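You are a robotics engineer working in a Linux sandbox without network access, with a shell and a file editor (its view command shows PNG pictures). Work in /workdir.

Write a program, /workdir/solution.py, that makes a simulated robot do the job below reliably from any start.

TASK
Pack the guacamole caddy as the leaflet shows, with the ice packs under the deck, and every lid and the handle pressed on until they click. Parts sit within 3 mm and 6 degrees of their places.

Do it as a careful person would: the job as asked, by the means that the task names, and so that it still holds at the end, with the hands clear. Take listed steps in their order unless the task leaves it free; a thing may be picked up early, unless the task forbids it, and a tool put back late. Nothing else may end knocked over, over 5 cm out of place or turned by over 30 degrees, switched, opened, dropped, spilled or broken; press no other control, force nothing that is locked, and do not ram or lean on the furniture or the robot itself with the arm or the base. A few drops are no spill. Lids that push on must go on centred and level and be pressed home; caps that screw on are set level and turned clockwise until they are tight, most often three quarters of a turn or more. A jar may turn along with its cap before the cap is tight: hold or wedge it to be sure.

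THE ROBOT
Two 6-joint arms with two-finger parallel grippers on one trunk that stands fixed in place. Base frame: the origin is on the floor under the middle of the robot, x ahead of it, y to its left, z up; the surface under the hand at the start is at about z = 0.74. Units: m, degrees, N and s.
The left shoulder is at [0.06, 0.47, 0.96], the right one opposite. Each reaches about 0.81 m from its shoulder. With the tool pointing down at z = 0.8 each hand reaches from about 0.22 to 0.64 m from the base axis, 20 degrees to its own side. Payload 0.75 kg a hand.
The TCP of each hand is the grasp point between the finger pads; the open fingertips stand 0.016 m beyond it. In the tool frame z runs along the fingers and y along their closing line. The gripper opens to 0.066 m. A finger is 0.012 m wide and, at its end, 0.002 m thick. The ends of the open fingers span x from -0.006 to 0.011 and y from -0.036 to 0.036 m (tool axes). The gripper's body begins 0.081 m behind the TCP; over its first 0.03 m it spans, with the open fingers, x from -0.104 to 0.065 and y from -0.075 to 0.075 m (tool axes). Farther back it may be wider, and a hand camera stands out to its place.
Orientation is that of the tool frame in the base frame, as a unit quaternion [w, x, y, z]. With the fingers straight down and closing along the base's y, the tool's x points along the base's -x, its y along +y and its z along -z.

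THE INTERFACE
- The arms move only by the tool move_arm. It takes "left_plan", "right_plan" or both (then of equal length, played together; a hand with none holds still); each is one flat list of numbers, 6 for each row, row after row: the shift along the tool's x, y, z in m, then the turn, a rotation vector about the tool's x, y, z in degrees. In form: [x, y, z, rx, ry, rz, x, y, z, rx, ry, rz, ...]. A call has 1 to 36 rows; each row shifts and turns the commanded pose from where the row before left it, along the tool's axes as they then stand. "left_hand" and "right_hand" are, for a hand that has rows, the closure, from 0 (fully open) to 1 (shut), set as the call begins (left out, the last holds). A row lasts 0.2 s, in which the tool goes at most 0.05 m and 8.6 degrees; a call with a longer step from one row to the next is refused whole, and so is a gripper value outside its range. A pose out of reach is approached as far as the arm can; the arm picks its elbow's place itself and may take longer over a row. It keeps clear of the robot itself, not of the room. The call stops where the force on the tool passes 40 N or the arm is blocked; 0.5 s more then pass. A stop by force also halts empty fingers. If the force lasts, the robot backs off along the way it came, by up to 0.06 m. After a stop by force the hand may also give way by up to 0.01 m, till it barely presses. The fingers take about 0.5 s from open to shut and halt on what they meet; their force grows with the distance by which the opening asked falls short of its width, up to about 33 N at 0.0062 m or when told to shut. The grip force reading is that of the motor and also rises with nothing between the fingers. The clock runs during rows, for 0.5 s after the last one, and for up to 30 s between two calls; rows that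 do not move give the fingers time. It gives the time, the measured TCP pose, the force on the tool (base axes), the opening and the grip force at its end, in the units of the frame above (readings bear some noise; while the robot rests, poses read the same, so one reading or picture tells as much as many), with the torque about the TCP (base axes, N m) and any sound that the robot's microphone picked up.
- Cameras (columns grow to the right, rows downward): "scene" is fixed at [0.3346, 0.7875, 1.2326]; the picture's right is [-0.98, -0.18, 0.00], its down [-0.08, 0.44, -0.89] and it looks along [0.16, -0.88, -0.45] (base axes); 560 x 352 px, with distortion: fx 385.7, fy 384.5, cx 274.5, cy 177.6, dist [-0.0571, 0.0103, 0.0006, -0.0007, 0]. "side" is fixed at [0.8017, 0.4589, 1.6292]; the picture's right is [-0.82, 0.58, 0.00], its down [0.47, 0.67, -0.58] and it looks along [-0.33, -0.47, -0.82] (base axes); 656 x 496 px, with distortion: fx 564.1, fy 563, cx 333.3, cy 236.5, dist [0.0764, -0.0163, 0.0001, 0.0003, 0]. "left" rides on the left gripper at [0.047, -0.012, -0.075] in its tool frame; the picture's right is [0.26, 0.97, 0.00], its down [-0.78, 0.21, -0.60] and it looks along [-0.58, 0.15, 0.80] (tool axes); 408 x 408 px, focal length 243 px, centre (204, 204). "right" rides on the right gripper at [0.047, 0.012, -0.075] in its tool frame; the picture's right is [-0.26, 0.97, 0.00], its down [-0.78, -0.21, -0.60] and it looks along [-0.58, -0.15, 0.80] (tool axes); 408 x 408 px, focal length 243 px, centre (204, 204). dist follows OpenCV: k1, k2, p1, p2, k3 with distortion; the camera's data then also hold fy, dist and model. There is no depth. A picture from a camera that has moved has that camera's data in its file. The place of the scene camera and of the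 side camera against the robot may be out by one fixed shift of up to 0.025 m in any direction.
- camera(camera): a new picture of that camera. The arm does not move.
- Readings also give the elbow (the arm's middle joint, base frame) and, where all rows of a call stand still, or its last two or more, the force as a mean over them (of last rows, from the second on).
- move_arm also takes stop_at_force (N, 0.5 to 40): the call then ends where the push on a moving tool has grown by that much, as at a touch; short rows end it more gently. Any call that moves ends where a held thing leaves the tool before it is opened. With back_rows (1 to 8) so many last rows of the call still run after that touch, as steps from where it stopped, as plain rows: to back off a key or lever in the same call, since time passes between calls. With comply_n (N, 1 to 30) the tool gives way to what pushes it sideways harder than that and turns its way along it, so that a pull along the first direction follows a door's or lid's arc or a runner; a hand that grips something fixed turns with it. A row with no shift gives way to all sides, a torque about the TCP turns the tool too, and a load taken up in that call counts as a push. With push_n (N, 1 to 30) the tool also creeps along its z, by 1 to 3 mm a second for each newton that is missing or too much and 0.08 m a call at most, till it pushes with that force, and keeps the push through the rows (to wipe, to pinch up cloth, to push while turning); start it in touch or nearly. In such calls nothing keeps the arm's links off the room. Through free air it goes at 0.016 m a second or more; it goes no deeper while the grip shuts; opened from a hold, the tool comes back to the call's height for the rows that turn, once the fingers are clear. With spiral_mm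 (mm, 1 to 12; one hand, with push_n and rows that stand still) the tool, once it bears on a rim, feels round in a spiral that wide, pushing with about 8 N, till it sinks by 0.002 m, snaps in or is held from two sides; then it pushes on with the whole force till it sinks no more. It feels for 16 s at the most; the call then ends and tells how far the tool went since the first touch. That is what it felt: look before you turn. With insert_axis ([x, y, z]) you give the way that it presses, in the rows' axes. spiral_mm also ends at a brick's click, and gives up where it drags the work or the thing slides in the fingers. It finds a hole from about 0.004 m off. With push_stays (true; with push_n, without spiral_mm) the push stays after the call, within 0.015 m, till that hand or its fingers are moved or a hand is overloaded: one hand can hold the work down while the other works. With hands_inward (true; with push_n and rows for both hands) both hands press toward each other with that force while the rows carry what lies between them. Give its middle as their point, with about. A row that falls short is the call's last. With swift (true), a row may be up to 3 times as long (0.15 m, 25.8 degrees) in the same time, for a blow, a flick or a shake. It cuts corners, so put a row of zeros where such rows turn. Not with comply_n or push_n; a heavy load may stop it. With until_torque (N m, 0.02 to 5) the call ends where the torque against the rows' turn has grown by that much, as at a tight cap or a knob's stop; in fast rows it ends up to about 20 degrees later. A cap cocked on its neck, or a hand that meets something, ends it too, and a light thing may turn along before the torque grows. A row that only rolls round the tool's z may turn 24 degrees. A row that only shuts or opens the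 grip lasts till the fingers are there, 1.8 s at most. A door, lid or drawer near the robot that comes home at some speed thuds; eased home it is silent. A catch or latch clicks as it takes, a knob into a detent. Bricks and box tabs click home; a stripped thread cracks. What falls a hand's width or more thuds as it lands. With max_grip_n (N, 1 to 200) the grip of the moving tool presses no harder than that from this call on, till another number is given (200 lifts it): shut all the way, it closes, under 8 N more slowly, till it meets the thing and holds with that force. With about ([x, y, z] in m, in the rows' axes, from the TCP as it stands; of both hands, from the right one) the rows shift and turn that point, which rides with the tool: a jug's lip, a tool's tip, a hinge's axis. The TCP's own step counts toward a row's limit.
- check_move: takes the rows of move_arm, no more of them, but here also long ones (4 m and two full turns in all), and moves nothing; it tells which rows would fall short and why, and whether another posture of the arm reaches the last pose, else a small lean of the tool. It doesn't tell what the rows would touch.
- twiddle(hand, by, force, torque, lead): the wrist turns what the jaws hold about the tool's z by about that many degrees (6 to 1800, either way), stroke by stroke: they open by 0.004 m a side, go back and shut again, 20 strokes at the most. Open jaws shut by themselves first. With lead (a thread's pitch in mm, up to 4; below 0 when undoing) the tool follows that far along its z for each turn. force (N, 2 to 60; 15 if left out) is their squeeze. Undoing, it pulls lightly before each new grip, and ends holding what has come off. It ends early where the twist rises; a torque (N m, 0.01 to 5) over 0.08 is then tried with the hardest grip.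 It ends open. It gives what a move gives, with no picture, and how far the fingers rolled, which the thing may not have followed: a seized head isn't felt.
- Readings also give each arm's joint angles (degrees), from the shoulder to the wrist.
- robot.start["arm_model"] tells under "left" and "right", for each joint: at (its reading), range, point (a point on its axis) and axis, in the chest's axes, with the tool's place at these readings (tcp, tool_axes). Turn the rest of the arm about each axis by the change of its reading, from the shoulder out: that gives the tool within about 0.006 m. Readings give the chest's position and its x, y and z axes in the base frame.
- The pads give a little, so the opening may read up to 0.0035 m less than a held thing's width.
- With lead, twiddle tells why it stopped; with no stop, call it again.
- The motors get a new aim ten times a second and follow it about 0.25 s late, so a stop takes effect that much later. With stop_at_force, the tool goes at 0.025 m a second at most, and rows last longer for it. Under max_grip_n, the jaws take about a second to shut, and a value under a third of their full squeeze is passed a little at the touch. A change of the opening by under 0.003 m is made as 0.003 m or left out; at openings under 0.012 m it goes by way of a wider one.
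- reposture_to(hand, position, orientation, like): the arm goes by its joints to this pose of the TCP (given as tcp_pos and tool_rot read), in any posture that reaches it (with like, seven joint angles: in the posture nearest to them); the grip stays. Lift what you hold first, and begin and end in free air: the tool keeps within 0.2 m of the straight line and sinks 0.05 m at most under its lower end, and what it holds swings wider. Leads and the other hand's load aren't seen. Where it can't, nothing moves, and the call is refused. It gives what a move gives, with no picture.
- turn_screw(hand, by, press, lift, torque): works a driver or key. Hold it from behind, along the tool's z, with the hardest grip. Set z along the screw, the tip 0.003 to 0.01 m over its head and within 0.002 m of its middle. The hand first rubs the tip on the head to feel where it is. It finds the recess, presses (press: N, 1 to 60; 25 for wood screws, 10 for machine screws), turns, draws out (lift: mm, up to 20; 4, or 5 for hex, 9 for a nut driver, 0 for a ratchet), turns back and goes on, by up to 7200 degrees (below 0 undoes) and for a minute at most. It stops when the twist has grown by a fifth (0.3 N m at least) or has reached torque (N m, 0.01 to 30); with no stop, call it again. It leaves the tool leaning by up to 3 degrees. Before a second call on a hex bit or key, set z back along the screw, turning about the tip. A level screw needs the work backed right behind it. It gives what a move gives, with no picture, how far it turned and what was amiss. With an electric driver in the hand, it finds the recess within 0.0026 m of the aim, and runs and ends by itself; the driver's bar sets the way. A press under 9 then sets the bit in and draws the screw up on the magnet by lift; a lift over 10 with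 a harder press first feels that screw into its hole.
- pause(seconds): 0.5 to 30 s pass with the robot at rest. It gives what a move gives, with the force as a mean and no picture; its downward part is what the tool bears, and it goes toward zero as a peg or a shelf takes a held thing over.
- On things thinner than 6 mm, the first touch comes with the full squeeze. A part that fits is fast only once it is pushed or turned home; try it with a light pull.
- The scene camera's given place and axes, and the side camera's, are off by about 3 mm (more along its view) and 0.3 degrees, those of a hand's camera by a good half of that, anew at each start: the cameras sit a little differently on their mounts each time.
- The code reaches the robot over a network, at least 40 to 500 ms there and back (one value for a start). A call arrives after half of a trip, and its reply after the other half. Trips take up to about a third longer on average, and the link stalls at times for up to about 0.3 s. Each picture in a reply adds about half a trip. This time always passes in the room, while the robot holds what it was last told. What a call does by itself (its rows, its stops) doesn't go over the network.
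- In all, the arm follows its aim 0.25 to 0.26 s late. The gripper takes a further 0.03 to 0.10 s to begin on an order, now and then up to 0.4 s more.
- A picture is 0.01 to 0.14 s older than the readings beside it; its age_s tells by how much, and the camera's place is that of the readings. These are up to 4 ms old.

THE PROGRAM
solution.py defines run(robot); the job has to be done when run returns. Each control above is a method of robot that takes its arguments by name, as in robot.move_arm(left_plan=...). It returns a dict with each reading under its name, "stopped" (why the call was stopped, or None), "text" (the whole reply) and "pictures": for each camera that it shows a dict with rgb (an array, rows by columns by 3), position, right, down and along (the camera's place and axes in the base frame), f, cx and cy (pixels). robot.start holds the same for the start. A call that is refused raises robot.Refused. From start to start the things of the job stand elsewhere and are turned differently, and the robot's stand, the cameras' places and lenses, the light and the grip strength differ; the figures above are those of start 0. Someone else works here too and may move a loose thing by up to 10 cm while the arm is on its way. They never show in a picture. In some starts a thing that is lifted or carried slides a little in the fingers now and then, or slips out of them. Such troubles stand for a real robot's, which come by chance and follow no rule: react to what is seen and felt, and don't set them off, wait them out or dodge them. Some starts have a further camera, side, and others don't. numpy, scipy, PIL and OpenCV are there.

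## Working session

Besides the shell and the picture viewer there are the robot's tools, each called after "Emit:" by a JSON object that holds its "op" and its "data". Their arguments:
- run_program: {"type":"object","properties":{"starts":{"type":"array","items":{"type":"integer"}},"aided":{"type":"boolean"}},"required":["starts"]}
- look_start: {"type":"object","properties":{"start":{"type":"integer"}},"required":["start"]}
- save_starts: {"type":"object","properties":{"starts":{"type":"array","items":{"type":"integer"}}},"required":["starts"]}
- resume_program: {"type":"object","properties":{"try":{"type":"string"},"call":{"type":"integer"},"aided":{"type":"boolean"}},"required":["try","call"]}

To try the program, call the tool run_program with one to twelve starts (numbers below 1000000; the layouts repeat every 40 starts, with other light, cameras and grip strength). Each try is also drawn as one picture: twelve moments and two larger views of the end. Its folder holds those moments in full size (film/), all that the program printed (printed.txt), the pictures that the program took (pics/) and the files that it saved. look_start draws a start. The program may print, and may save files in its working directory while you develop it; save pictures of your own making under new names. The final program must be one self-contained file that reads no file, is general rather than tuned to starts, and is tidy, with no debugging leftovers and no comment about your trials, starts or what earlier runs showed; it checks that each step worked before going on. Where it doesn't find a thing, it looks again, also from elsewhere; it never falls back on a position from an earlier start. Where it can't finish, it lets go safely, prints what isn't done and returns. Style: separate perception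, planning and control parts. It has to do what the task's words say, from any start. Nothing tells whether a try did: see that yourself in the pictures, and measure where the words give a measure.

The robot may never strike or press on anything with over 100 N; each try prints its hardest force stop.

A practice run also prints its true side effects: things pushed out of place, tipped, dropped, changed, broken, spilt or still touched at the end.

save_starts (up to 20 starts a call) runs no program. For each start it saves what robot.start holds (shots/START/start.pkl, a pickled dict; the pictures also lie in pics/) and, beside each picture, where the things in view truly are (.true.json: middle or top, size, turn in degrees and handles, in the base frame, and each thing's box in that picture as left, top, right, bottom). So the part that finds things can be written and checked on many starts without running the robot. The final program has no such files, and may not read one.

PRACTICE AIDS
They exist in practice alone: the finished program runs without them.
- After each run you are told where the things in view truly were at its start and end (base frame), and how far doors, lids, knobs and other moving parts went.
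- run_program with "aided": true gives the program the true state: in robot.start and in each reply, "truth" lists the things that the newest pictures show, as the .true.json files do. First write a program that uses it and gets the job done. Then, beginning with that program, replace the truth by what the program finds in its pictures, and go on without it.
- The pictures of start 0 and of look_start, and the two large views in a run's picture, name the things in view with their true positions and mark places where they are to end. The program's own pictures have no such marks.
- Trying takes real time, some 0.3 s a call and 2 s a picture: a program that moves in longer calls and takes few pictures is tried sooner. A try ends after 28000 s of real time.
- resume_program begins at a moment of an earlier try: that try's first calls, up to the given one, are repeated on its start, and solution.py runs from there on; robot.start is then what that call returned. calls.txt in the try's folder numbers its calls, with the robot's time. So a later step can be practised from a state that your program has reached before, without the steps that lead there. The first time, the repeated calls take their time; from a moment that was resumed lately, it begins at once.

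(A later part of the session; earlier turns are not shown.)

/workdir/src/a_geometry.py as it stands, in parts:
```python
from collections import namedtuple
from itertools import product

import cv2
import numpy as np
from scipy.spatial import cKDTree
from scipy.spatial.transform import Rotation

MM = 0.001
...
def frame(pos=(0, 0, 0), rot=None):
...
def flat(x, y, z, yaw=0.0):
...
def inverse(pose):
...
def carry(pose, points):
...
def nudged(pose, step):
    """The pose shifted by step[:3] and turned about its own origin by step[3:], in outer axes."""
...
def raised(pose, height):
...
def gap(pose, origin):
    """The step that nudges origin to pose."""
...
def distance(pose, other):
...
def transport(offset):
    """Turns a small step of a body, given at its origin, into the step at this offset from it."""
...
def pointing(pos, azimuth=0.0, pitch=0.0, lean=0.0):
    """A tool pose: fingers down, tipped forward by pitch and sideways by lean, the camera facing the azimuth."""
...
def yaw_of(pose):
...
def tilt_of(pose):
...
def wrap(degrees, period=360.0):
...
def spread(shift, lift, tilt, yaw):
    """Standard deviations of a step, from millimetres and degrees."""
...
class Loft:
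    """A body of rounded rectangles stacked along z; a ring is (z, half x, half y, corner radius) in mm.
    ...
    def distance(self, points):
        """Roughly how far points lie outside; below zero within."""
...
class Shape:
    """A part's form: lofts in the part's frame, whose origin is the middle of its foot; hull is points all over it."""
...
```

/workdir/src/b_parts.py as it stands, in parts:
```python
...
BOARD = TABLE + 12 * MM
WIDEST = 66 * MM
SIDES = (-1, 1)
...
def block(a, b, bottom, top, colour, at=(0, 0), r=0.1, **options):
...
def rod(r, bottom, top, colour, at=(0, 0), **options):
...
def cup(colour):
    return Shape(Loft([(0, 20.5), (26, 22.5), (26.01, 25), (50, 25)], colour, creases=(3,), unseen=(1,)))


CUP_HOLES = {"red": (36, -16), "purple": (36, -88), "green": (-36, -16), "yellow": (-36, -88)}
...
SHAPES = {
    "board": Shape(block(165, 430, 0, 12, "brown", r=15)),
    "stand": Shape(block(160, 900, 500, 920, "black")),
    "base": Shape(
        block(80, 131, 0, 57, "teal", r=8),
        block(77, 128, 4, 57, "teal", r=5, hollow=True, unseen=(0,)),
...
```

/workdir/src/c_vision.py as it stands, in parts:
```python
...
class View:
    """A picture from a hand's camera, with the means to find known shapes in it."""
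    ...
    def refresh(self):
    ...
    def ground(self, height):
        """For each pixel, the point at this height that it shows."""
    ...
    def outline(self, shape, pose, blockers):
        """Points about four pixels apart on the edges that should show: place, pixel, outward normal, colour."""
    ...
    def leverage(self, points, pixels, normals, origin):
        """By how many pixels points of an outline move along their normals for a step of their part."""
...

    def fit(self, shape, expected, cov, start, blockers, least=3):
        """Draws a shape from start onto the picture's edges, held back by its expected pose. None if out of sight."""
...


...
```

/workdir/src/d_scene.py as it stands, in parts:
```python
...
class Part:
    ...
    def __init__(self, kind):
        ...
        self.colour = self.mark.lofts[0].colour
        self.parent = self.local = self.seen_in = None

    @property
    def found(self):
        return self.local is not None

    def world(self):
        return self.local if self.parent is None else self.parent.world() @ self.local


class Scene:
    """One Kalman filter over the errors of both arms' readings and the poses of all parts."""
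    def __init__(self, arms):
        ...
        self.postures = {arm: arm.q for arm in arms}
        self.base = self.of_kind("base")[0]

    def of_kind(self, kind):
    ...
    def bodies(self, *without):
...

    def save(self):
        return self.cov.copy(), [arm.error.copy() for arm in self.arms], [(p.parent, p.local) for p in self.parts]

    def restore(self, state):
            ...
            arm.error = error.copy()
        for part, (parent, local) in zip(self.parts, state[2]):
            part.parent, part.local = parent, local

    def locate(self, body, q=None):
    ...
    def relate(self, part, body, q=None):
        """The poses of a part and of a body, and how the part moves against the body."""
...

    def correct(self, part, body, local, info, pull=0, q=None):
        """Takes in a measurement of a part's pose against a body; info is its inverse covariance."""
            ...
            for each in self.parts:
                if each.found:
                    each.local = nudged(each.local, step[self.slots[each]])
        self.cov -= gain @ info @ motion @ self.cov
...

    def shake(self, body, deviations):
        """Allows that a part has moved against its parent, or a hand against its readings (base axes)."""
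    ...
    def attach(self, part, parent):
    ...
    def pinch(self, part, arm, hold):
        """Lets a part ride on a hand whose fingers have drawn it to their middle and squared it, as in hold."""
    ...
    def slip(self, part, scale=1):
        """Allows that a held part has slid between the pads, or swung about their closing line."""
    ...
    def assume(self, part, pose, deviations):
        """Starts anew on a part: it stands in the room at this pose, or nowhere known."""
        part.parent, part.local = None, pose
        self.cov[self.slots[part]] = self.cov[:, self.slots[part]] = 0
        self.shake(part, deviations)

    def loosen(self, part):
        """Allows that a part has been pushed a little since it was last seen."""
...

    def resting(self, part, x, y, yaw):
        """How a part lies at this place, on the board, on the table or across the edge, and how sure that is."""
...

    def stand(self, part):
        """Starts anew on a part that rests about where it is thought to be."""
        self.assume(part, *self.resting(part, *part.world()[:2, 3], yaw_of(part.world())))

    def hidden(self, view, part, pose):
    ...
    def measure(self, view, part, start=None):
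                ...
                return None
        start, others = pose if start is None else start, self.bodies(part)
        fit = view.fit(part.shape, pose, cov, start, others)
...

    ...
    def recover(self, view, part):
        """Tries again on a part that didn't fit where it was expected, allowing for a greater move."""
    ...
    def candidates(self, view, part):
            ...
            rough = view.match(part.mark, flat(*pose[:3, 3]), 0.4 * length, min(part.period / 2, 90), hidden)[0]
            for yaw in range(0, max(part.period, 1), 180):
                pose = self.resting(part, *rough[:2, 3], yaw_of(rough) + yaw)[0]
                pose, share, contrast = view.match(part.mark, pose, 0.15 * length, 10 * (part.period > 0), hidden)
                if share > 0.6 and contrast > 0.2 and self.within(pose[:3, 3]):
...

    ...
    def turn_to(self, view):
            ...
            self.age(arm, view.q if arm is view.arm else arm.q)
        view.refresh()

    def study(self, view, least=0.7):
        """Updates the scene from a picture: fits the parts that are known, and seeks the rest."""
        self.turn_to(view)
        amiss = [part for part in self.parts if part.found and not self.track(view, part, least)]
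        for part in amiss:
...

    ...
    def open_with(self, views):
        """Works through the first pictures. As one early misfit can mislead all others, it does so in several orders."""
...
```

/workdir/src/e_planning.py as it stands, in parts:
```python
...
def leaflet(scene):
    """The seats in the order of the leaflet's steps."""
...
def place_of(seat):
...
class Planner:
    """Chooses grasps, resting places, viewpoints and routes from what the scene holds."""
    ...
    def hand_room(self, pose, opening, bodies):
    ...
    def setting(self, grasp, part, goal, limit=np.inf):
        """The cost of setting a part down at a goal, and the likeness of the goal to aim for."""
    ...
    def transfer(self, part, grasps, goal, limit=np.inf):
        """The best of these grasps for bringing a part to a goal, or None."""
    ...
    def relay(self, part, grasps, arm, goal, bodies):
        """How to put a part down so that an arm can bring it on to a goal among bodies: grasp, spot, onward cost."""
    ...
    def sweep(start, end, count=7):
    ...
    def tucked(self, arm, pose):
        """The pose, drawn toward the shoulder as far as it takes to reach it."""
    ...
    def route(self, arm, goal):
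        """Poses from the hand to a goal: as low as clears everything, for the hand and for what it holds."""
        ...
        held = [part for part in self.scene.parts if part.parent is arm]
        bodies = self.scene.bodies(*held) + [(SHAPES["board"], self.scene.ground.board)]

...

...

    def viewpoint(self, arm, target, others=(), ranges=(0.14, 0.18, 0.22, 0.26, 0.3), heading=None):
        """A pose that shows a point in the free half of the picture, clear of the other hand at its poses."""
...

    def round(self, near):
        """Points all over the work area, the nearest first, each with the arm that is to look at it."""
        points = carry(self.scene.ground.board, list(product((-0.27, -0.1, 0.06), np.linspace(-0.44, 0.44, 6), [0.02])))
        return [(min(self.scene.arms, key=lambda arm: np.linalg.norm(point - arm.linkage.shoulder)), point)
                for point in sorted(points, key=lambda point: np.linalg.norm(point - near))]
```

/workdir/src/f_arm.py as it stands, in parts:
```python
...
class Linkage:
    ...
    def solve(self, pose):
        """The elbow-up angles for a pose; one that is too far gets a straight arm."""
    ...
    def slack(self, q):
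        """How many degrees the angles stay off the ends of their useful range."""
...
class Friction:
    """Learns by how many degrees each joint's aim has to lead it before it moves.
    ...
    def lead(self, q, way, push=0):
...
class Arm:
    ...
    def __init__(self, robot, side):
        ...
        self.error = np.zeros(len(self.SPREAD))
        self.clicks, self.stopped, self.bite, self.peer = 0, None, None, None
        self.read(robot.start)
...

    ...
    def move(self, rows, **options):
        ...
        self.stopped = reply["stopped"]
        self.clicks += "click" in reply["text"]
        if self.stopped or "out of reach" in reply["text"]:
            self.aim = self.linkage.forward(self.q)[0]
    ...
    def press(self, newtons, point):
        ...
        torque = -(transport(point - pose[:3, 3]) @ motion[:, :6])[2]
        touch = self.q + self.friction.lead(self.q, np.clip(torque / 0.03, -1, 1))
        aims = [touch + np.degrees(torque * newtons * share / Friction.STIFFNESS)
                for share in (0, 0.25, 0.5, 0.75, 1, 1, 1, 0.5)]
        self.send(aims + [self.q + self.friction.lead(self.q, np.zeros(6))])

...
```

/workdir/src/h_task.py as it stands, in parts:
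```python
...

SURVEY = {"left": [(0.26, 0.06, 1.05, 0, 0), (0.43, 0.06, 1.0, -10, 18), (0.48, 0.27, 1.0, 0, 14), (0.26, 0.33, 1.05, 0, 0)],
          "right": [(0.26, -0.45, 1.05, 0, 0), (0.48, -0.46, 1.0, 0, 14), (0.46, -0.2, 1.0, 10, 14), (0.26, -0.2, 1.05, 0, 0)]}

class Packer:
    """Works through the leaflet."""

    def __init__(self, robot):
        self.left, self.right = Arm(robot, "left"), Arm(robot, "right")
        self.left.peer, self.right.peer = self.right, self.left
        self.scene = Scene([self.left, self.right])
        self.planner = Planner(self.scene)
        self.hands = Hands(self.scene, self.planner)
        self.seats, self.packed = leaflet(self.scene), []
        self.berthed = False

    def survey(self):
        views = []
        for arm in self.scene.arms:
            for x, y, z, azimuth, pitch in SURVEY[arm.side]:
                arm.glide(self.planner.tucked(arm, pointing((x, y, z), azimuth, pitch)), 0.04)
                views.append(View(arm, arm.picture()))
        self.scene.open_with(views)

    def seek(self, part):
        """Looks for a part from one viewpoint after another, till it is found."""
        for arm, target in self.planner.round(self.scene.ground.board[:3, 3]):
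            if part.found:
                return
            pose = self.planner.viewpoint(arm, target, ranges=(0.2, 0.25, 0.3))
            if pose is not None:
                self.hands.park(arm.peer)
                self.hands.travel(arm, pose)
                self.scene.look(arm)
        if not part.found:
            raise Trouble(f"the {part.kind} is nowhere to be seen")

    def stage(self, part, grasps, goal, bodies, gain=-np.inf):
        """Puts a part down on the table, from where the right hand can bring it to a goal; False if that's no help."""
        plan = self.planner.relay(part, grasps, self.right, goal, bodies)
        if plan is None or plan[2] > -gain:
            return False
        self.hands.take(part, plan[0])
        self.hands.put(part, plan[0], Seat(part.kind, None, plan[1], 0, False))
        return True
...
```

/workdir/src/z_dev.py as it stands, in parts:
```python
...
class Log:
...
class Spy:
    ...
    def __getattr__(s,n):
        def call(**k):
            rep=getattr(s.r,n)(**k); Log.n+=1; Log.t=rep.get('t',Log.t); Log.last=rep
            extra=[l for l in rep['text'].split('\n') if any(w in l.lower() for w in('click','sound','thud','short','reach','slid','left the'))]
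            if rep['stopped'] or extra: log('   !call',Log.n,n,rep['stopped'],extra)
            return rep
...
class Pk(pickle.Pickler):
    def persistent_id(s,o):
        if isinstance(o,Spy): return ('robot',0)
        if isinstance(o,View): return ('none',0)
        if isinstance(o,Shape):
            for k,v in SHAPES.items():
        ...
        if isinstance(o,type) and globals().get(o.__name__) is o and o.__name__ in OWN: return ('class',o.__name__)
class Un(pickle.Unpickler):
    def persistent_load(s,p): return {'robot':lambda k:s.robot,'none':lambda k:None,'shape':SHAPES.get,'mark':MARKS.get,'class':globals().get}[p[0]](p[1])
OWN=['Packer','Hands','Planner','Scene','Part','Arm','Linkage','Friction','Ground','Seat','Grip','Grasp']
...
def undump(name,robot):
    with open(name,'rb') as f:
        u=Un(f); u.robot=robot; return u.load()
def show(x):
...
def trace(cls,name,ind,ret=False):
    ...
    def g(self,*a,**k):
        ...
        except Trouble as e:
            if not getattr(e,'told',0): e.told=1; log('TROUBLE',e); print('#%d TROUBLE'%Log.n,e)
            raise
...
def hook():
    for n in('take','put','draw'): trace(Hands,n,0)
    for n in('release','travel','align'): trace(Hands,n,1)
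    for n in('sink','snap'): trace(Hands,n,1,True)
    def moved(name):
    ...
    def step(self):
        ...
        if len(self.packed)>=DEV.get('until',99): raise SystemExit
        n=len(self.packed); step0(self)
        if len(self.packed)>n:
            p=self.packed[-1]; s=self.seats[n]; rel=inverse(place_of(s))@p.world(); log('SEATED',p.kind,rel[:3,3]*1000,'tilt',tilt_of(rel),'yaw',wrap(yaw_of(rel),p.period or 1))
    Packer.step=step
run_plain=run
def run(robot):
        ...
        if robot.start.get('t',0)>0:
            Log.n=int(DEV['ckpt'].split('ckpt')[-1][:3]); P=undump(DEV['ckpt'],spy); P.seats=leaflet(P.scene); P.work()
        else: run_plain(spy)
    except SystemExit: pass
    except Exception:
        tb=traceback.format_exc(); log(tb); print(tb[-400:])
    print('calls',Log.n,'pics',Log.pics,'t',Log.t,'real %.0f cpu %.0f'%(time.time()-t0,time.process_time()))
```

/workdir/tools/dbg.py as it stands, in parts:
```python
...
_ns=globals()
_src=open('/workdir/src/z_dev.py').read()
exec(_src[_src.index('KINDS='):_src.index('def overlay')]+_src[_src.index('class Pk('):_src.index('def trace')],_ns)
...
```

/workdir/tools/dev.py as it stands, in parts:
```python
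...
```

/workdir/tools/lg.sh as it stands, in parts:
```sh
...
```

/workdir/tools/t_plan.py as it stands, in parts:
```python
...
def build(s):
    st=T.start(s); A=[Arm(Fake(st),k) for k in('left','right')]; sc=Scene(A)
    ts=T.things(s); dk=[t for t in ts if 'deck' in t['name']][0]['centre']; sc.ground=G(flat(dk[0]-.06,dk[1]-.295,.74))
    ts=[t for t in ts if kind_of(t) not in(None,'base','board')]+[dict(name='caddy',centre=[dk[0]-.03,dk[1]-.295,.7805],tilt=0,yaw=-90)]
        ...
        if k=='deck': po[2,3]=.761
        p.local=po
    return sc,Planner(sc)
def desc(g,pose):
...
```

Emit:
{"op": "resume_program", "data": {"try": "017_start0", "call": 448, "aided": true}}

```text
start 0: the program ran to its end; ended at 829 s after 10 calls; force stops 0; side effects: caddy cover is still touched; picture: runs/018_start0/film.png
truly, at the start (base frame, m): blue ice pack middle [0.489, 0.295, 0.761], turned -26.0 degrees; blue ice pack middle [0.465, 0.118, 0.761], turned -20.0 degrees; white cup deck middle [0.65, 0.195, 0.765], turned -90.0 degrees; guacamole tub middle [0.459, -0.057, 0.777], turned 67.0 degrees; red tomato cup middle [0.63, -0.305, 0.777], turned -90.0 degrees; purple onion cup middle [0.712, -0.305, 0.777], turned -90.0 degrees; green cilantro cup middle [0.648, -0.418, 0.777], turned 2.0 degrees; yellow corn cup middle [0.712, -0.39, 0.777], turned -90.0 degrees; orange chili shaker middle [0.59, -0.455, 0.8], turned -90.0 degrees; green tub cover middle [0.472, -0.178, 0.764], turned 0.0 degrees; white cup lid middle [0.546, -0.305, 0.764], turned -90.0 degrees; white cup lid middle [0.546, -0.392, 0.764], turned -90.0 degrees; white cup lid middle [0.416, -0.299, 0.761], turned 38.0 degrees; white cup lid middle [0.414,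 -0.433, 0.761], turned -99.0 degrees; carrying handle middle [0.59, -0.508, 0.825], turned 0.0 degrees; teal caddy base middle [0.62, -0.1, 0.78], turned -90.0 degrees
truly, at the end (base frame, m): blue ice pack middle [0.479, -0.051, 0.765], turned 108.0 degrees; blue ice pack middle [0.528, -0.197, 0.767], turned -73.0 degrees; white cup deck middle [0.503, -0.123, 0.8], turned -73.0 degrees; guacamole tub middle [0.479, -0.043, 0.803], turned 108.0 degrees; red tomato cup middle [0.542, -0.128, 0.803], turned -67.0 degrees; purple onion cup middle [0.564, -0.196, 0.804], turned -41.0 degrees; green cilantro cup middle [0.474, -0.148, 0.803], turned 79.0 degrees; yellow corn cup middle [0.496, -0.217, 0.803], turned -21.0 degrees; orange chili shaker middle [0.59, -0.455, 0.8], turned -90.0 degrees; green tub cover middle [0.479, -0.043, 0.834], turned 108.0 degrees; white cup lid middle [0.546, -0.305, 0.764], turned -90.0 degrees; white cup lid middle [0.546, -0.392, 0.764], turned -90.0 degrees; white cup lid middle [0.416, -0.298, 0.761], turned 39.0 degrees; white cup lid middle [0.414, -0.433, 0.761], turned -99.0 degrees; carrying handle middle [0.59, -0.508, 0.825], turned 0.0 degrees; teal caddy base middle [0.503, -0.124, 0.78], turned -72.0 degrees
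['stopped', 'text', 't', 'chest position', 'chest axes', 'truth', 'pictures', 'arm_model']
[0.14 0.03 0.99] [0.4791, -0.0493, 0.8525]
5 817.7 [0.4805, -0.0475, 0.8511] [-3.7, -4.3, 8.1] ['heard: snap'] ['heard']
   [([0.478, -0.045, 0.803], 0), ([0.478, -0.045, 0.834], 0)]
10 820.4 [0.4806, -0.0473, 0.851] [-4.6, -3.8, 8.5] [] []
   [([0.478, -0.045, 0.803], 0), ([0.478, -0.045, 0.834], 0)]
15 823.2 [0.4809, -0.047, 0.851] [-5.6, -5.4, 15.3] [] []
   [([0.478, -0.044, 0.803], 0), ([0.478, -0.044, 0.834], 0)]
22 825.9 [0.4815, -0.0465, 0.851] [-9.0, -7.9, 22.8] [] []
   [([0.479, -0.044, 0.803], 0), ([0.479, -0.044, 0.834], 0)]
30 828.7 [0.4831, -0.0457, 0.8499] [-12.3, -12.7, 28.4] [] []
   [([0.479, -0.043, 0.803], 0), ([0.479, -0.043, 0.834], 0)]
```

```bash
cd /workdir; cd tools; ./lg.sh 017_start0 69 73 170;  ./lg.sh 017_start0 102 122 170
```

```text
 #69 jaws 0 moved [0.1 -0.1 0] err [0.1 -0.1 0 0 0 0] F [3.1 2.1 3.5] w 2.7
 #70 follow moved [-87.4 -48.4 0.1] err [2.2 1.5 1.1 0.2 -0.3 -0.6] F [4.9 2.8 6.2] w 2.7
 #70 t140 release right base 
 #71 jaws 0.01 moved [-0.3 -0.1 0.2] err [-0.3 -0.1 0.2 0 0.1 0] F [-1. -0.8 -0.5] w 9.4
 #72 follow moved [-1.8 -1. 59.6] err [-1.8 -1. -0.4 -0.3 0.1 0.2] F [1.1 1.1 -1.7] w 9.4
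 #73 look right lid:20/0.84 lid:44/0.85
 err lid[6 0 0] lid[6 0 0]t24/22
 recover base False [0 0 0 0 0 0]
== call 73 t 144.7 packed 0 cpu 1.7
#73 t145 take ice left(0, 0)/h90/p5/c3.0
 #73 t145 travel right [280 -470 1020]/az-0/p0
 #102 follow moved [0.3 -1.1 44.1] err [0.3 -1.1 -0.9 -0.1 -0.1 0.1] F [0.7 1.2 -2.5] w 54.2
 #103 look right bas:21/0.58 dec:41/0.90 ice:141/0.95 ice:32/0.94 inhand[-0.9 0.3 0.1 -0.2 -0.2 0]
 err dec[4 2 0] ice[5 -2 1] ice[4 2 0]
#103 t210 put ice right(0, 0)/h90/p5/c5.6 seat[531.6 -202.5 756.2]
 #103 t210 travel right [533.3 -202. 817.1]/az18/p5
 #104 follow moved [231.6 -190.1 5.5] err [1.6 0 -0.6 0.1 0 0] F [0.6 1.6 -1.1] w 54.2
 #105 look right bas:154/0.86 ice:141/0.93 lid:21/0.70 inhand[0.1 -0.1 -0.2 0.1 -0.3 -0.1]
 err bas[4 0 1] ice[5 -1 0]t0/1 lid[6 -1 0]
 #106 follow moved [-1. 1.5 -23.6] err [-0.7 0.6 0.7 0 0.1 -0.2] F [-4.3 -1.7 -0.2] w 54.2
 #106 t219 align right ice base 0.009
 #107 trim moved [0.1 -0.3 0.3] err [-0.6 0.2 1.1 -0.1 0.1 -0.1] F [-2.7 -2.1 -1.9] w 54.2
 #108 trim moved [0.2 0 -1.4] err [-0.4 0.2 -0.3 -0.2 0.1 0] F [-0.9 0.2 -1.1] w 54.2
 #109 look right bas:102/0.85 ice:142/0.91 inhand[0 0 -0.1 0 0.1 0.1]
 err bas[4 0 0] ice[4 -1 0]t1/1
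 #110 trim moved [2.1 -0.2 1.3] err [1.5 -0.1 1.1 -0.4 -0.3 0.1] F [1.5 0.8 -1.7] w 54.2
 #111 trim moved [-1.9 -0.1 -1.8] err [-0.7 -0.2 -0.7 -0.5 0.3 0] F [-4.3 -2.5 -1.2] w 54.2
 #112 trim moved [0.9 0.6 0.2] err [0.3 0.5 -0.5 -0.2 0.1 -0.1] F [-0.1 -0.5 -2.2] w 54.2
 #113 trim moved [0.3 -0.2 0.3] err [0.7 0.3 -0.2 -0.3 0 0] F [0.7 0.1 -1.9] w 54.2
 #114 look right bas:102/0.87 ice:142/0.90 inhand[0 0 0 0 0 0]
 err bas[4 0 0] ice[5 -1 0]t1/1
 #114 t229 sink right ice 
 #115 trim moved [1.6 0.8 -3.2] err [2.2 1.2 2.8 -0.1 -0.3 0] F [-1.1 -1.7 2.9] w 54.2
 #116 trim moved [-0.5 -0.3 -0.1] err [1.6 0.9 5.9 -0.2 -0.1 -0.1] F [-1.6 -0.7 0.2] w 54.2
 #117 trim moved [0 0.1 -2.6] err [1.6 1. 3.4 -0.1 -0.1 0] F [-3.9 -0.8 1.1] w 54.2
 #118 trim moved [0 0 0.1] err [1.6 1. 3.8 -0.1 0 0.1] F [0.2 0.2 2.9] w 54.2
 #119 trim moved [0.3 0.1 -0.2] err [1.8 1.1 3.6 0 0.1 0.1] F [-3.9 -1.9 4.8] w 54.2
 -> sink 0.002606
 #119 t238 release right ice base
 #120 jaws 0.058 moved [-0.1 0 0] err [-0.1 0 0 0 0 0] F [1.3 0.6 -0.4] w 58.1
 #121 follow moved [-0.2 0 54.2] err [-0.2 0 -1.3 0.1 -0.1 0] F [0.4 -0.5 -0.8] w 58.1
 #122 look right bas:190/0.86 ice:122/0.88 lid:47/0.76
 err bas[4 -1 0] ice[6 0 0]t1/3 lid[6 -1 0]
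SEATED ice [0.9 -3. 2.5] tilt 1.1 yaw 0.0
== call 122 t 243.0 packed 1 cpu 6.7
#122 t243 take ice left(0, 0)/h90/p0/c2.6
 #122 t243 travel right [280 -470 1020]/az-0/p0
```

```bash
cd /workdir/tools; cat > x.py <<'E'
from dbg import *
def load(r):
    M=[]
    with open('/workdir/runs/%s/moves.pkl'%r,'rb') as f:
        while True:
            try: M.append(pickle.load(f))
            except EOFError: return M
M=[m for m in load('017_start0') if m['side']=='right']
rows=[]
for a,m in zip(M,M[1:]):
    if m['target'] is None or a['target'] is None: continue
    d=m['target']-m['q0']
    if np.abs(d).max()>2: continue
    rows.append((d,m['q']-m['q0'],np.sign((a['q']-a['q0'])*(np.abs(a['q']-a['q0'])>.04)),m['aims'][-1]-a['aims'][-1]))
D,G,P,A=map(np.array,zip(*rows)); print(len(D))
np.set_printoptions(precision=3)
for j in range(6):
    still=np.abs(D[:,j])<.03; e=(G-D)[:,j]*np.sign(D[:,j]); same=~still&(np.sign(D[:,j])==P[:,j]); rev=~still&(np.sign(D[:,j])==-P[:,j])
    print(j,'still n%d rms %.3f med %.3f'%(still.sum(),np.sqrt(np.mean(G[still,j]**2)),np.median(np.abs(G[still,j]))),'| same n%d mean %.3f sd %.3f'%(same.sum(),e[same].mean(),e[same].std()),'| rev n%d mean %.3f sd %.3f'%(rev.sum(),e[rev].mean(),e[rev].std()), '| size %.2f'%np.median(np.abs(D[~still,j])))
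print(M[-1]['state'][6:])
for m in M:
    if 433<=m['n']<=440: print(m['n'],'want',m['target']-m['q0'],'got',m['q']-m['q0'])
E
python x.py
```

```text
153
0 still n142 rms 0.018 med 0.011 | same n1 mean 0.073 sd 0.000 | rev n2 mean -0.021 sd 0.018 | size 0.11
1 still n68 rms 0.068 med 0.021 | same n50 mean -0.070 sd 0.155 | rev n18 mean -0.026 sd 0.148 | size 0.43
2 still n144 rms 0.155 med 0.049 | same n3 mean 0.086 sd 0.087 | rev n4 mean -0.361 sd 0.249 | size 1.16
3 still n52 rms 0.087 med 0.050 | same n19 mean 0.043 sd 0.185 | rev n52 mean -0.039 sd 0.186 | size 0.16
4 still n56 rms 0.152 med 0.090 | same n40 mean -0.006 sd 0.215 | rev n39 mean -0.072 sd 0.202 | size 0.27
5 still n64 rms 0.096 med 0.032 | same n22 mean -0.001 sd 0.197 | rev n45 mean 0.033 sd 0.246 | size 0.22
[ 0.058 -1.085 -0.092 -0.06  -0.132 -0.002  0.147  0.843  0.335  0.064  0.153  0.116 -0.724  0.504  0.633]
433 want [ 0.    -0.111  0.    -0.15   0.     0.157] got [-0.013 -0.133 -0.005 -0.073  0.314  0.289]
434 want [ 0.     0.     0.     0.    -0.31  -0.182] got [-0.009 -0.027  0.227 -0.003 -0.358  0.   ]
435 want [ 0.     0.     0.     0.    -0.208 -0.169] got [-0.003 -0.047  0.11   0.    -0.217  0.   ]
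436 want [ 0.    -0.081  0.     0.     0.    -0.163] got [-0.004 -0.201  0.68  -0.002 -0.32  -0.3  ]
438 want [ 0.     0.    -0.441  0.     0.     0.139] got [-0.021 -0.015  0.035 -0.01  -0.198 -0.082]
439 want [ 0.     0.668 -1.777  0.075  1.355  0.131] got [ 0.006  0.843 -2.011  0.202  1.766  0.1  ]
440 want [ 0.     0.     0.    -0.146 -0.272  0.   ] got [-0.013  0.02  -0.045 -0.202 -0.252  0.   ]
```

```bash
cd /workdir/tools; grep -n "take\|put\|look" ../runs/017_start0/log.txt | sed -E 's/ +/ /g' | awk -F'#' '{split($2,a," "); if (a[1]>=264 && a[1]<=303) print $2}' | cut -c1-150; cat > x.py <<'E'
from dbg import *
import os
fs=sorted(f for f in os.listdir('/workdir/runs/017_start0') if f.startswith('look') and f.endswith('jpg') and 264<int(f[4:7])<303)
pick=[fs[1],fs[2],fs[-2],fs[-1]]; print(pick)
mont([cv2.imread('/workdir/runs/017_start0/'+f)[150:] for f in pick],'/workdir/view/a.png',2)
E
python x.py
```

```text
264 look right bas:175/0.89 dec:183/0.94 ice:22/0.78 tub:250/0.91
264 t509 take red right(0, 0)/h0/p15/c5.7
267 look right bas:52/0.83 red:120/0.82 pur:100/0.86 gre:71/0.81 yel:48/0.88
269 look right bas:27/0.71 red:160/0.82 pur:102/0.88 gre:54/0.79
274 look right bas:61/0.82 red:151/0.88 pur:29/0.90 gre:71/0.83 yel:20/0.87 inhand[-0.2 -0.6 0.2 1.1 -0. -0. ]
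274 t527 put red right(0, 0)/h0/p15/c5.7 seat[ 545.5 -131.2 778. ]
276 look right bas:96/0.87 dec:228/0.92 ice:21/0.87 tub:132/0.94 red:151/0.83 inhand[ 0.6 0. -0.2 0. 1.5 0. ]
282 look right bas:43/0.84 dec:209/0.92 ice:24/0.86 tub:85/0.93 red:152/0.82 inhand[-0. -0.1 0. 0.1 0.1 0. ]
287 look right bas:43/0.82 dec:206/0.93 ice:24/0.89 tub:85/0.94 red:151/0.84 inhand[ 0. -0.1 0. 0.1 0. -0. ]
292 look right bas:44/0.83 dec:203/0.92 ice:23/0.87 tub:86/0.95 red:149/0.84 inhand[ 0. -0.1 0. 0.1 0.1 0. ]
302 look right bas:163/0.90 dec:193/0.94 ice:21/0.80 tub:130/0.94 red:102/0.91
302 t572 take purple right(0, 0)/h0/p35/c8.8
['look269.jpg', 'look274.jpg', 'look292.jpg', 'look302.jpg']
```

View /workdir/view/a.png

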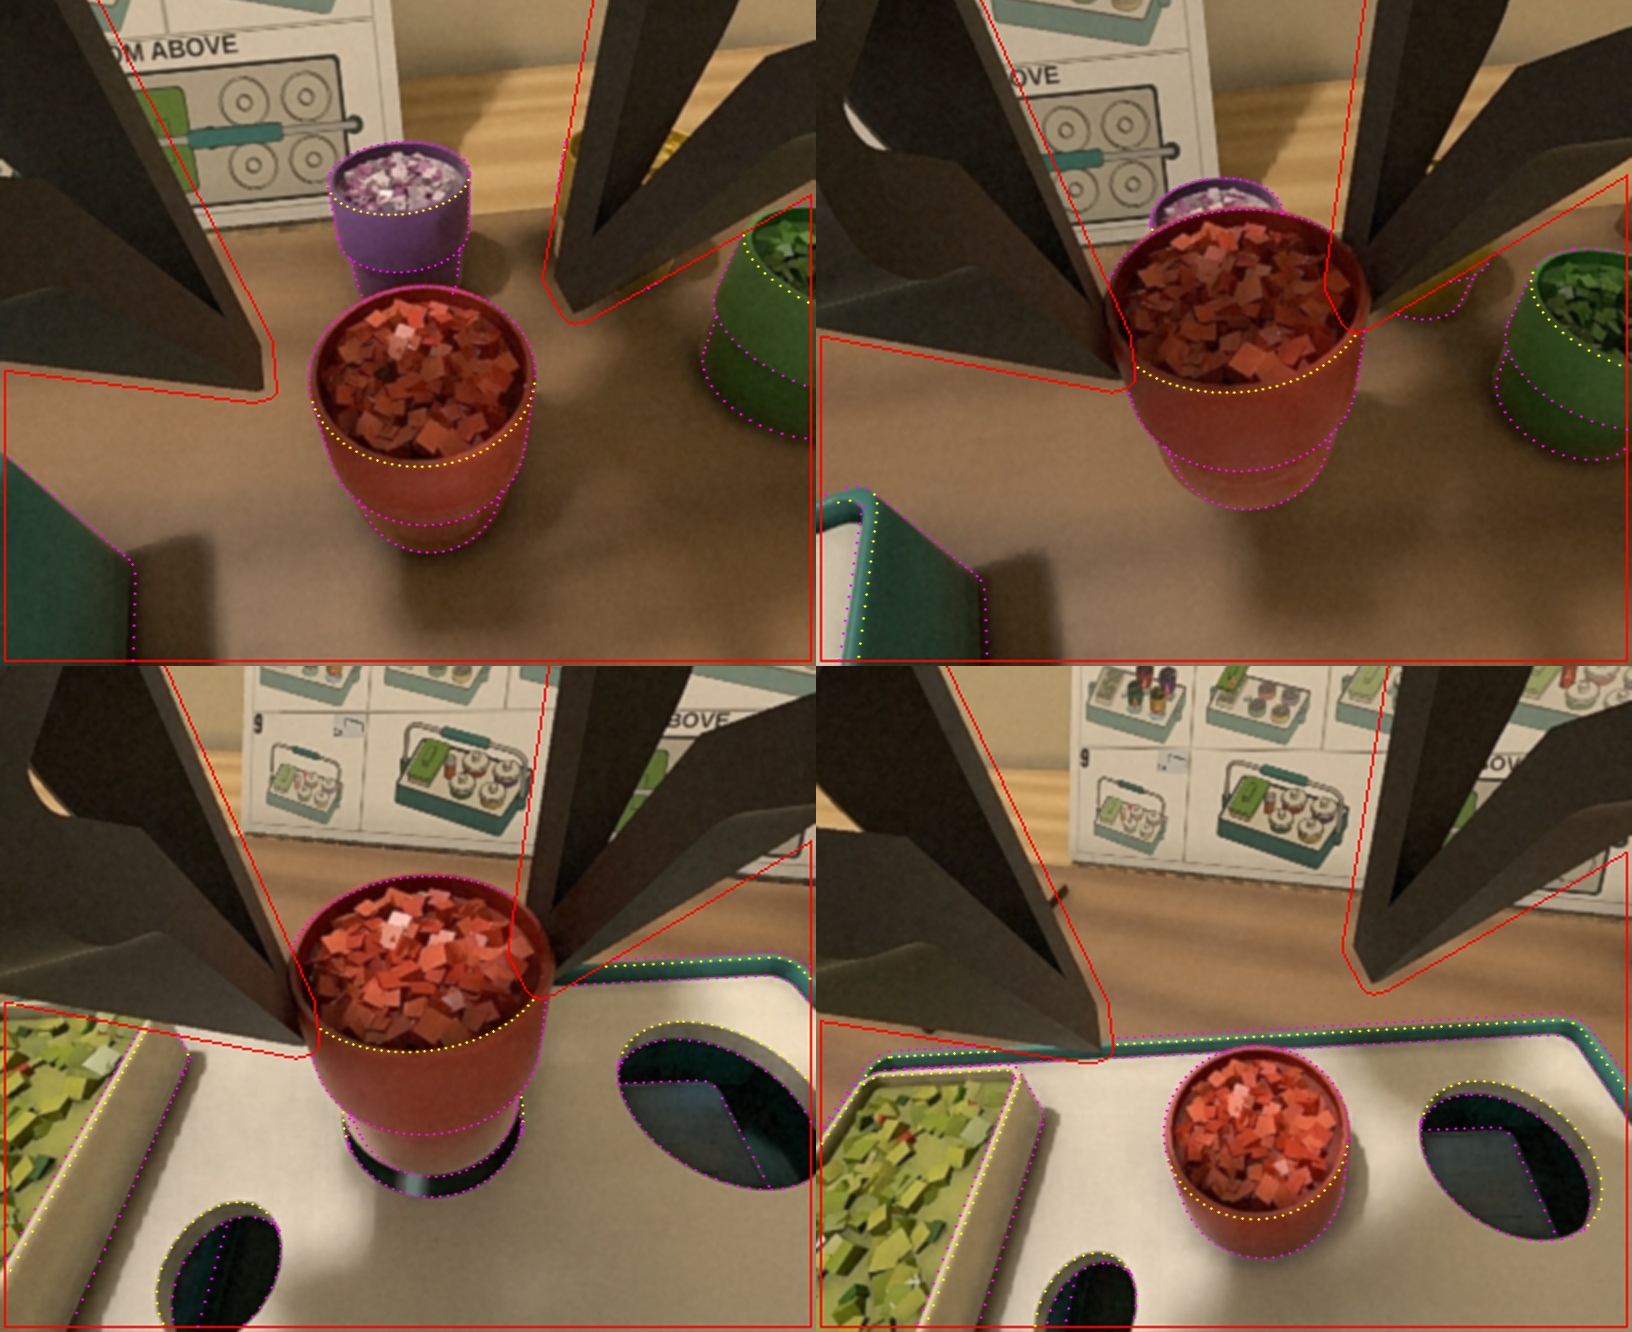

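```bash
cd /workdir/tools; cat > x.py <<'E'
from dbg import *
def mk(c,ro,ri,rb,rm,h):
    return Shape(Loft([(0, rb), (26, rm), (26.01, ro), (h, ro)], c, creases=(3,), unseen=(1,)),*([rod(ri,h-4,h,"",hollow=True,unseen=(0,))] if ri else []))
fs=['302','350','375','415','427']
import os
fs=[f for f in sorted(os.listdir('/workdir/runs/017_start0')) if f.startswith('look') and f.endswith('pkl') and f[4:7] in('302','350','375','415','267','269','276','292')]
L=[look('017_start0/'+f) for f in fs]
for P in ((25,0,20.5,22.5,50),(25,23.3,20.5,22.5,50),(25,23,20.5,22.5,50),(25,23.5,20.5,22.5,50),(24.7,23,20.5,22.5,50),(24.7,23.3,21,22.5,50),(25,23.3,21.5,22.5,50)):
    E=[];S=[]
    for sc,v,d in L:
        deck=sc.of_kind('deck')[0]
        for c in CUP_HOLES:
            p=sc.of_kind(c)[0]
            if p.seen_in is not v: continue
            po=p.world(); ref=po.copy()
            if p.parent is sc.base: ref=flat(*po[:2,3],deck.world()[2,3]-.018)
            elif p.parent is None: ref=flat(*po[:2,3],BOARD)
            f=v.fit(mk(c,*P),ref,np.diag(spread(2,2,3,.1)**2),ref,sc.bodies(p))
            if f and f.count>90:
                S.append(f.support)
                if p.parent not in sc.arms: E.append([*mmdeg(gap(f.pose@frame(.05*Z),ref@frame(.05*Z)))[[0,1,2,3,4]]])
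    print(P,len(E),np.mean(E,0),np.std(E,0),'%.3f'%np.mean(S))
E
python x.py
```

```text
(25, 0, 20.5, 22.5, 50) 7 [ 1.05  0.49 -1.07 -0.74  1.76] [0.68 0.79 0.63 0.81 1.09] 0.884
(25, 23.3, 20.5, 22.5, 50) 14 [ 0.27  0.45  0.05 -0.47  0.65] [0.53 0.58 0.42 0.69 0.7 ] 0.883
(25, 23, 20.5, 22.5, 50) 14 [ 0.05  0.32  0.49 -0.59  0.57] [0.53 0.39 0.38 0.56 0.56] 0.878
(25, 23.5, 20.5, 22.5, 50) 14 [ 0.45  0.54 -0.23 -0.59  0.8 ] [0.56 0.68 0.54 0.7  0.72] 0.887
(24.7, 23, 20.5, 22.5, 50) 14 [-0.25  0.09  0.84 -0.46  0.45] [0.6  0.23 0.38 0.49 0.62] 0.884
(24.7, 23.3, 21, 22.5, 50) 14 [ 0.05  0.2   0.32 -0.45  0.54] [0.6  0.42 0.45 0.55 0.65] 0.888
(25, 23.3, 21.5, 22.5, 50) 14 [ 0.32  0.43 -0.02 -0.59  0.53] [0.55 0.58 0.48 0.55 0.58] 0.884
```

```bash
cd /workdir; python - <<'E'
s=open('src/b_parts.py').read()
s=s.replace('''    return Shape(Loft([(0, 20.5), (26, 22.5), (26.01, 25), (50, 25)], colour, creases=(3,), unseen=(1,)))''',
'''    return Shape(Loft([(0, 21), (26, 22.5), (26.01, 24.9), (50, 24.9)], colour, creases=(3,), unseen=(1,)),
                 rod(23.3, 46, 50, "", hollow=True, unseen=(0,)))''')
s=s.replace('''    "base": Shape(
''','''    "hand": Shape(block(92, 76, -220, -75, "black", (-28, 0)),
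                  Loft([(-75, 30, 76, 2), (-48, 30, 62, 2), (16, 8, 36, 2)], "black")),
    "base": Shape(
''')
open('src/b_parts.py','w').write(s)

s=open('src/c_vision.py').read()
s=s.replace('''    def fit(self, shape, expected''','''    def promise(self, shape, pose, blockers):
        """What a picture from here would tell of a shape's pose, as an inverse covariance."""
        lever = self.leverage(*self.outline(shape, pose, blockers)[:3], pose[:3, 3])
        return lever.T @ lever * min(1 / 5, 40 / len(lever)) if len(lever) > 25 else np.zeros((6, 6))

    def fit(self, shape, expected''')
open('src/c_vision.py','w').write(s)

s=open('src/d_scene.py').read()
s=s.replace('''        self.parent = self.local = self.seen_in = None

    @property
    def found(self):
        return self.local is not None

    def world(self):
        return self.local if self.parent is None else self.parent.world() @ self.local
''','''        self.parent = self.seen_in = None
        self.local, self.found = flat(0.5, 0, BOARD), False

    def world(self):
        return self.local if self.parent is None else self.parent.world() @ self.local

    def ends(self):
        """The two ends of its foot, or twice its middle if it is round."""
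        return np.outer(SIDES, Y) * self.size * (self.period > 0)

    def doubt(self, cov):
        """By how much an end may be off sideways, given the covariance of its pose."""
        levers = [transport(self.world()[:3, :3] @ end)[:2] for end in self.ends()]
        return np.sqrt(max(np.trace(lever @ cov @ lever.T) for lever in levers))
''')
s=s.replace('''        self.base = self.of_kind("base")[0]
''','''        self.base, self.views = self.of_kind("base")[0], {}
''')
s=s.replace('''    def save(self):
        return self.cov.copy(), [arm.error.copy() for arm in self.arms], [(p.parent, p.local) for p in self.parts]
''','''    def around(self, arm, *without):
        """The parts, and the other hand."""
        return self.bodies(*without) + [(SHAPES["hand"], arm.peer.world())]

    def save(self):
        return (self.cov.copy(), [arm.error.copy() for arm in self.arms],
                [(part.parent, part.local, part.found) for part in self.parts])
''')
s=s.replace('''        for part, (parent, local) in zip(self.parts, state[2]):
            part.parent, part.local = parent, local
''','''        for part, place in zip(self.parts, state[2]):
            part.parent, part.local, part.found = place
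''')
s=s.replace('''    def correct(self, part''','''    def between(self, part, body):
        """The covariance of a part's pose against a body."""
        motion = self.relate(part, body)[2]
        return motion @ self.cov @ motion.T

    def correct(self, part''')
s=s.replace('''                if each.found:
                    each.local = nudged(each.local, step[self.slots[each]])''','''                each.local = nudged(each.local, step[self.slots[each]])''')
s=s.replace('''        """Starts anew on a part: it stands in the room at this pose, or nowhere known."""
        part.parent, part.local = None, pose
''','''        """Starts anew on a part: it stands in the room at about this pose."""
        part.parent, part.local, part.found = None, pose, True
''')
s=s.replace('''    def loosen(self, part):''','''    def lose(self, part):
        self.assume(part, part.world(), np.zeros(6))
        part.found = False

    def level(self, part, carrier, height):
        """Takes in that a part rests level on a carrier, at this height."""
        local = inverse(carrier.world()) @ part.world()
        info = np.diag(spread(1000, 0.3, 0.3, 1000) ** -2)
        self.correct(part, carrier, flat(*local[:2, 3], height, yaw_of(local)), info)

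    def loosen(self, part):''')
s=s.replace('''    def stand(self, part):
        """Starts anew on a part that rests about where it is thought to be."""
        self.assume(part, *self.resting(part, *part.world()[:2, 3], yaw_of(part.world())))
''','''    def stand(self, part, within=np.inf):
        """Starts anew on a part that rests about where it is thought to be."""
        pose, deviations = self.resting(part, *part.world()[:2, 3], yaw_of(part.world()))
        self.assume(part, pose, np.minimum(deviations, within))
''')
s=s.replace("start, others = pose if start is None else start, self.bodies(part)","start, others = pose if start is None else start, self.around(view.arm, part)")
s=s.replace('''            for yaw in range(0, max(part.period, 1), 180):
                pose = self.resting(part, *rough[:2, 3], yaw_of(rough) + yaw)[0]
''','''            nearest = yaw_of(part.world()) + wrap(yaw_of(rough) - yaw_of(part.world()), 180)
            for yaw in range(0, max(part.period, 1), 180):
                pose = self.resting(part, *rough[:2, 3], nearest + yaw)[0]
''')
s=s.replace('''        view.refresh()

    def study''','''        view.refresh()
        self.views[view.arm] = view

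    def study''')
s=s.replace('''        amiss = [part for part in self.parts if part.found and not''','''        amiss = [part for part in self.parts if part.found and not''')
open('src/d_scene.py','w').write(s)

s=open('src/e_planning.py').read()
s=s.replace('''bodies = self.scene.bodies(*held) + [(SHAPES["board"]''','''bodies = self.scene.around(arm, *held) + [(SHAPES["board"]''')
a=s.index('    def viewpoint('); b=s.index('    def round(')
s=s[:a]+'''    def viewpoints(self, arm, target, ranges):
        """Poses that show a point in the free half of the picture, the handiest first."""
        bearing = np.degrees(np.arctan2(*(target - arm.linkage.shoulder)[1::-1]))
        options = sorted(product(ranges, range(10, 56, 15), range(-60, 61, 20)),
                         key=lambda option: 20 * option[0] + abs(option[1] - 25) / 30 + abs(option[2]) / 20)
        bodies, (*_, other) = self.scene.bodies(), self.scene.around(arm)
        for reach, pitch, swing in options:
            pose = pointing(target, bearing + swing, pitch) @ frame((0.02, 0, -reach))
            if (arm.linkage.slack(arm.joints(pose)) > 2 and self.hand_room(pose, WIDEST, bodies) > 25 * MM
                    and self.hand_room(pose, WIDEST, [other]) > 50 * MM):
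                yield pose

    def lookout(self, arm, part, carrier):
        """The viewpoint that would tell most of how a part in the other hand stands to its carrier; None if none helps."""
        scene, view = self.scene, copy(self.scene.views[arm])
        view.opening = WIDEST
        view.refresh()
        known, base = scene.between(part, carrier), scene.base
        shift = transport((part.world() - base.world())[:3, 3])
        sights = [(each.shape, each.world(), scene.around(arm, each)) for each in (part, base)]
        vague = [np.diag(spread(size, size, size / 3, size / 3) ** -2) for size in (30, 1.5)]
        poses = [pose for end in np.unique(np.r_[part.ends(), [0 * Z]], axis=0)
                 for pose in self.viewpoints(arm, carry(part.world(), end), (0.12, 0.17, 0.24))]
        best = 0.85 * part.doubt(known), None
        for pose in [arm.world()] + poses:
            view.pose = pose @ arm.lens
            of_part, of_base = (np.linalg.inv(view.promise(*sight) + info) for sight, info in zip(sights, vague))
            left = known - known @ np.linalg.solve(known + of_part + shift @ of_base @ shift.T, known)
            cost = part.doubt(left) * (1 + min(distance(pose, arm.world()), 0.15))
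            if cost < best[0]:
                best = cost, pose
        return best[1]

'''+s[b:]
s=s.replace('''        points = carry(self.scene.ground.board, list(product((-0.27, -0.1, 0.06), np.linspace(-0.44, 0.44, 6), [0.02])))
''','''        points = carry(self.scene.ground.board, list(product((-0.27, -0.1, 0.06), np.linspace(-0.44, 0.44, 6), [0.02])))
        points = np.r_[[(*near[:2], BOARD)], points]
''')
open('src/e_planning.py','w').write(s)
s=open('src/a_geometry.py').read()
s=s.replace("from itertools import product\n","from copy import copy\nfrom itertools import product\n").replace("from scipy.spatial import cKDTree\n","")
open('src/a_geometry.py','w').write(s)

s=open('src/f_arm.py').read()
s=s.replace('''        self.clicks += "click" in reply["text"]
''','''        self.clicks += any(sound in str(reply.get("heard")) for sound in ("snap", "click"))
''')
s=s.replace('''        touch = self.q + self.friction.lead(self.q, np.clip(torque / 0.03, -1, 1))
        aims = [touch + np.degrees(torque * newtons * share / Friction.STIFFNESS)
                for share in (0, 0.25, 0.5, 0.75, 1, 1, 1, 0.5)]
        self.send(aims + [self.q + self.friction.lead(self.q, np.zeros(6))])''','''        way = np.clip(torque / 0.03, -1, 1)
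        aims = [self.q + self.friction.lead(self.q, way) + np.degrees(torque * newtons * share / Friction.STIFFNESS)
                for share in (0, 0.25, 0.5, 0.75, 1, 1, 1, 0.5)]
        self.send(aims + [self.q + self.friction.lead(self.q, way / 2)])''')
s=s.replace("self.clicks, self.stopped, self.bite, self.peer = 0, None, None, None","self.clicks, self.stopped, self.peer = 0, None, None")
open('src/f_arm.py','w').write(s)
E
cat > src/g_hands.py <<'E'


# ======================================================================
# Control: taking, carrying and setting parts
# ======================================================================


class Trouble(Exception):
    """A step did not work out; the text says what was seen or felt."""


LOOSE, SETTLED = spread(5, 1, 1, 5), spread(1, 1, 1, 1)
PARKING = {"left": pointing((0.28, 0.38, 1.02)), "right": pointing((0.28, -0.47, 1.02))}
SQUEEZE = {kind: 18 for kind in ("tub", *CUP_HOLES)}
WEIGHTS = {"ice": 1.2, "deck": 1.8, "tub": 2.5, "handle": 1.2}
# Where to aim, against the middle of a seat, as one attempt follows another.
PROBES = np.array([(0, 0, 0)] * 3 + [(1, 1, 0), (-1, -1, 0), (1, -1, 0), (-1, 1, 0)]) * MM
HOVER = 4 * MM


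def misfit(part, goal):
    """How far a part's foot is off a goal sideways, at the worse end."""
    return np.linalg.norm((carry(part.world(), part.ends()) - carry(goal, part.ends()))[:, :2], axis=1).max()


def above(part, goal):
    return (part.world() - goal)[2, 3]


def fault(part, seat):
    """What is wrong with the way that a part sits in its seat; None if nothing is."""
    local = inverse(place_of(seat)) @ part.world()
    aside, high = np.hypot(*local[:2, 3]) / MM, local[2, 3] / MM
    askew = max(tilt_of(local), abs(wrap(yaw_of(local), part.period)) if part.period else 0)
    if aside > 2.4 or abs(high) > (1.6 if part.kind == "ice" else 2.4) or askew > 4:
        return f"the {part.kind} sits {aside:.1f} mm aside, {high:.1f} mm high and {askew:.0f} degrees askew"
    return None


class Hands:
    """The moves of both hands, each checked by the cameras and the readings."""

    def __init__(self, scene, planner):
        self.scene, self.planner = scene, planner
        self.load = self.grasp = self.bite = None

    def check(self, arm):
        stopped = arm.stopped
        if stopped:
            arm.move(np.zeros((2, 6)))
        if self.load and self.grasp.arm is arm and arm.width < self.bite - min(4 * MM, self.bite / 2):
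            part, self.load = self.load, None
            self.scene.lose(part)
            arm.friction.weigh(0)
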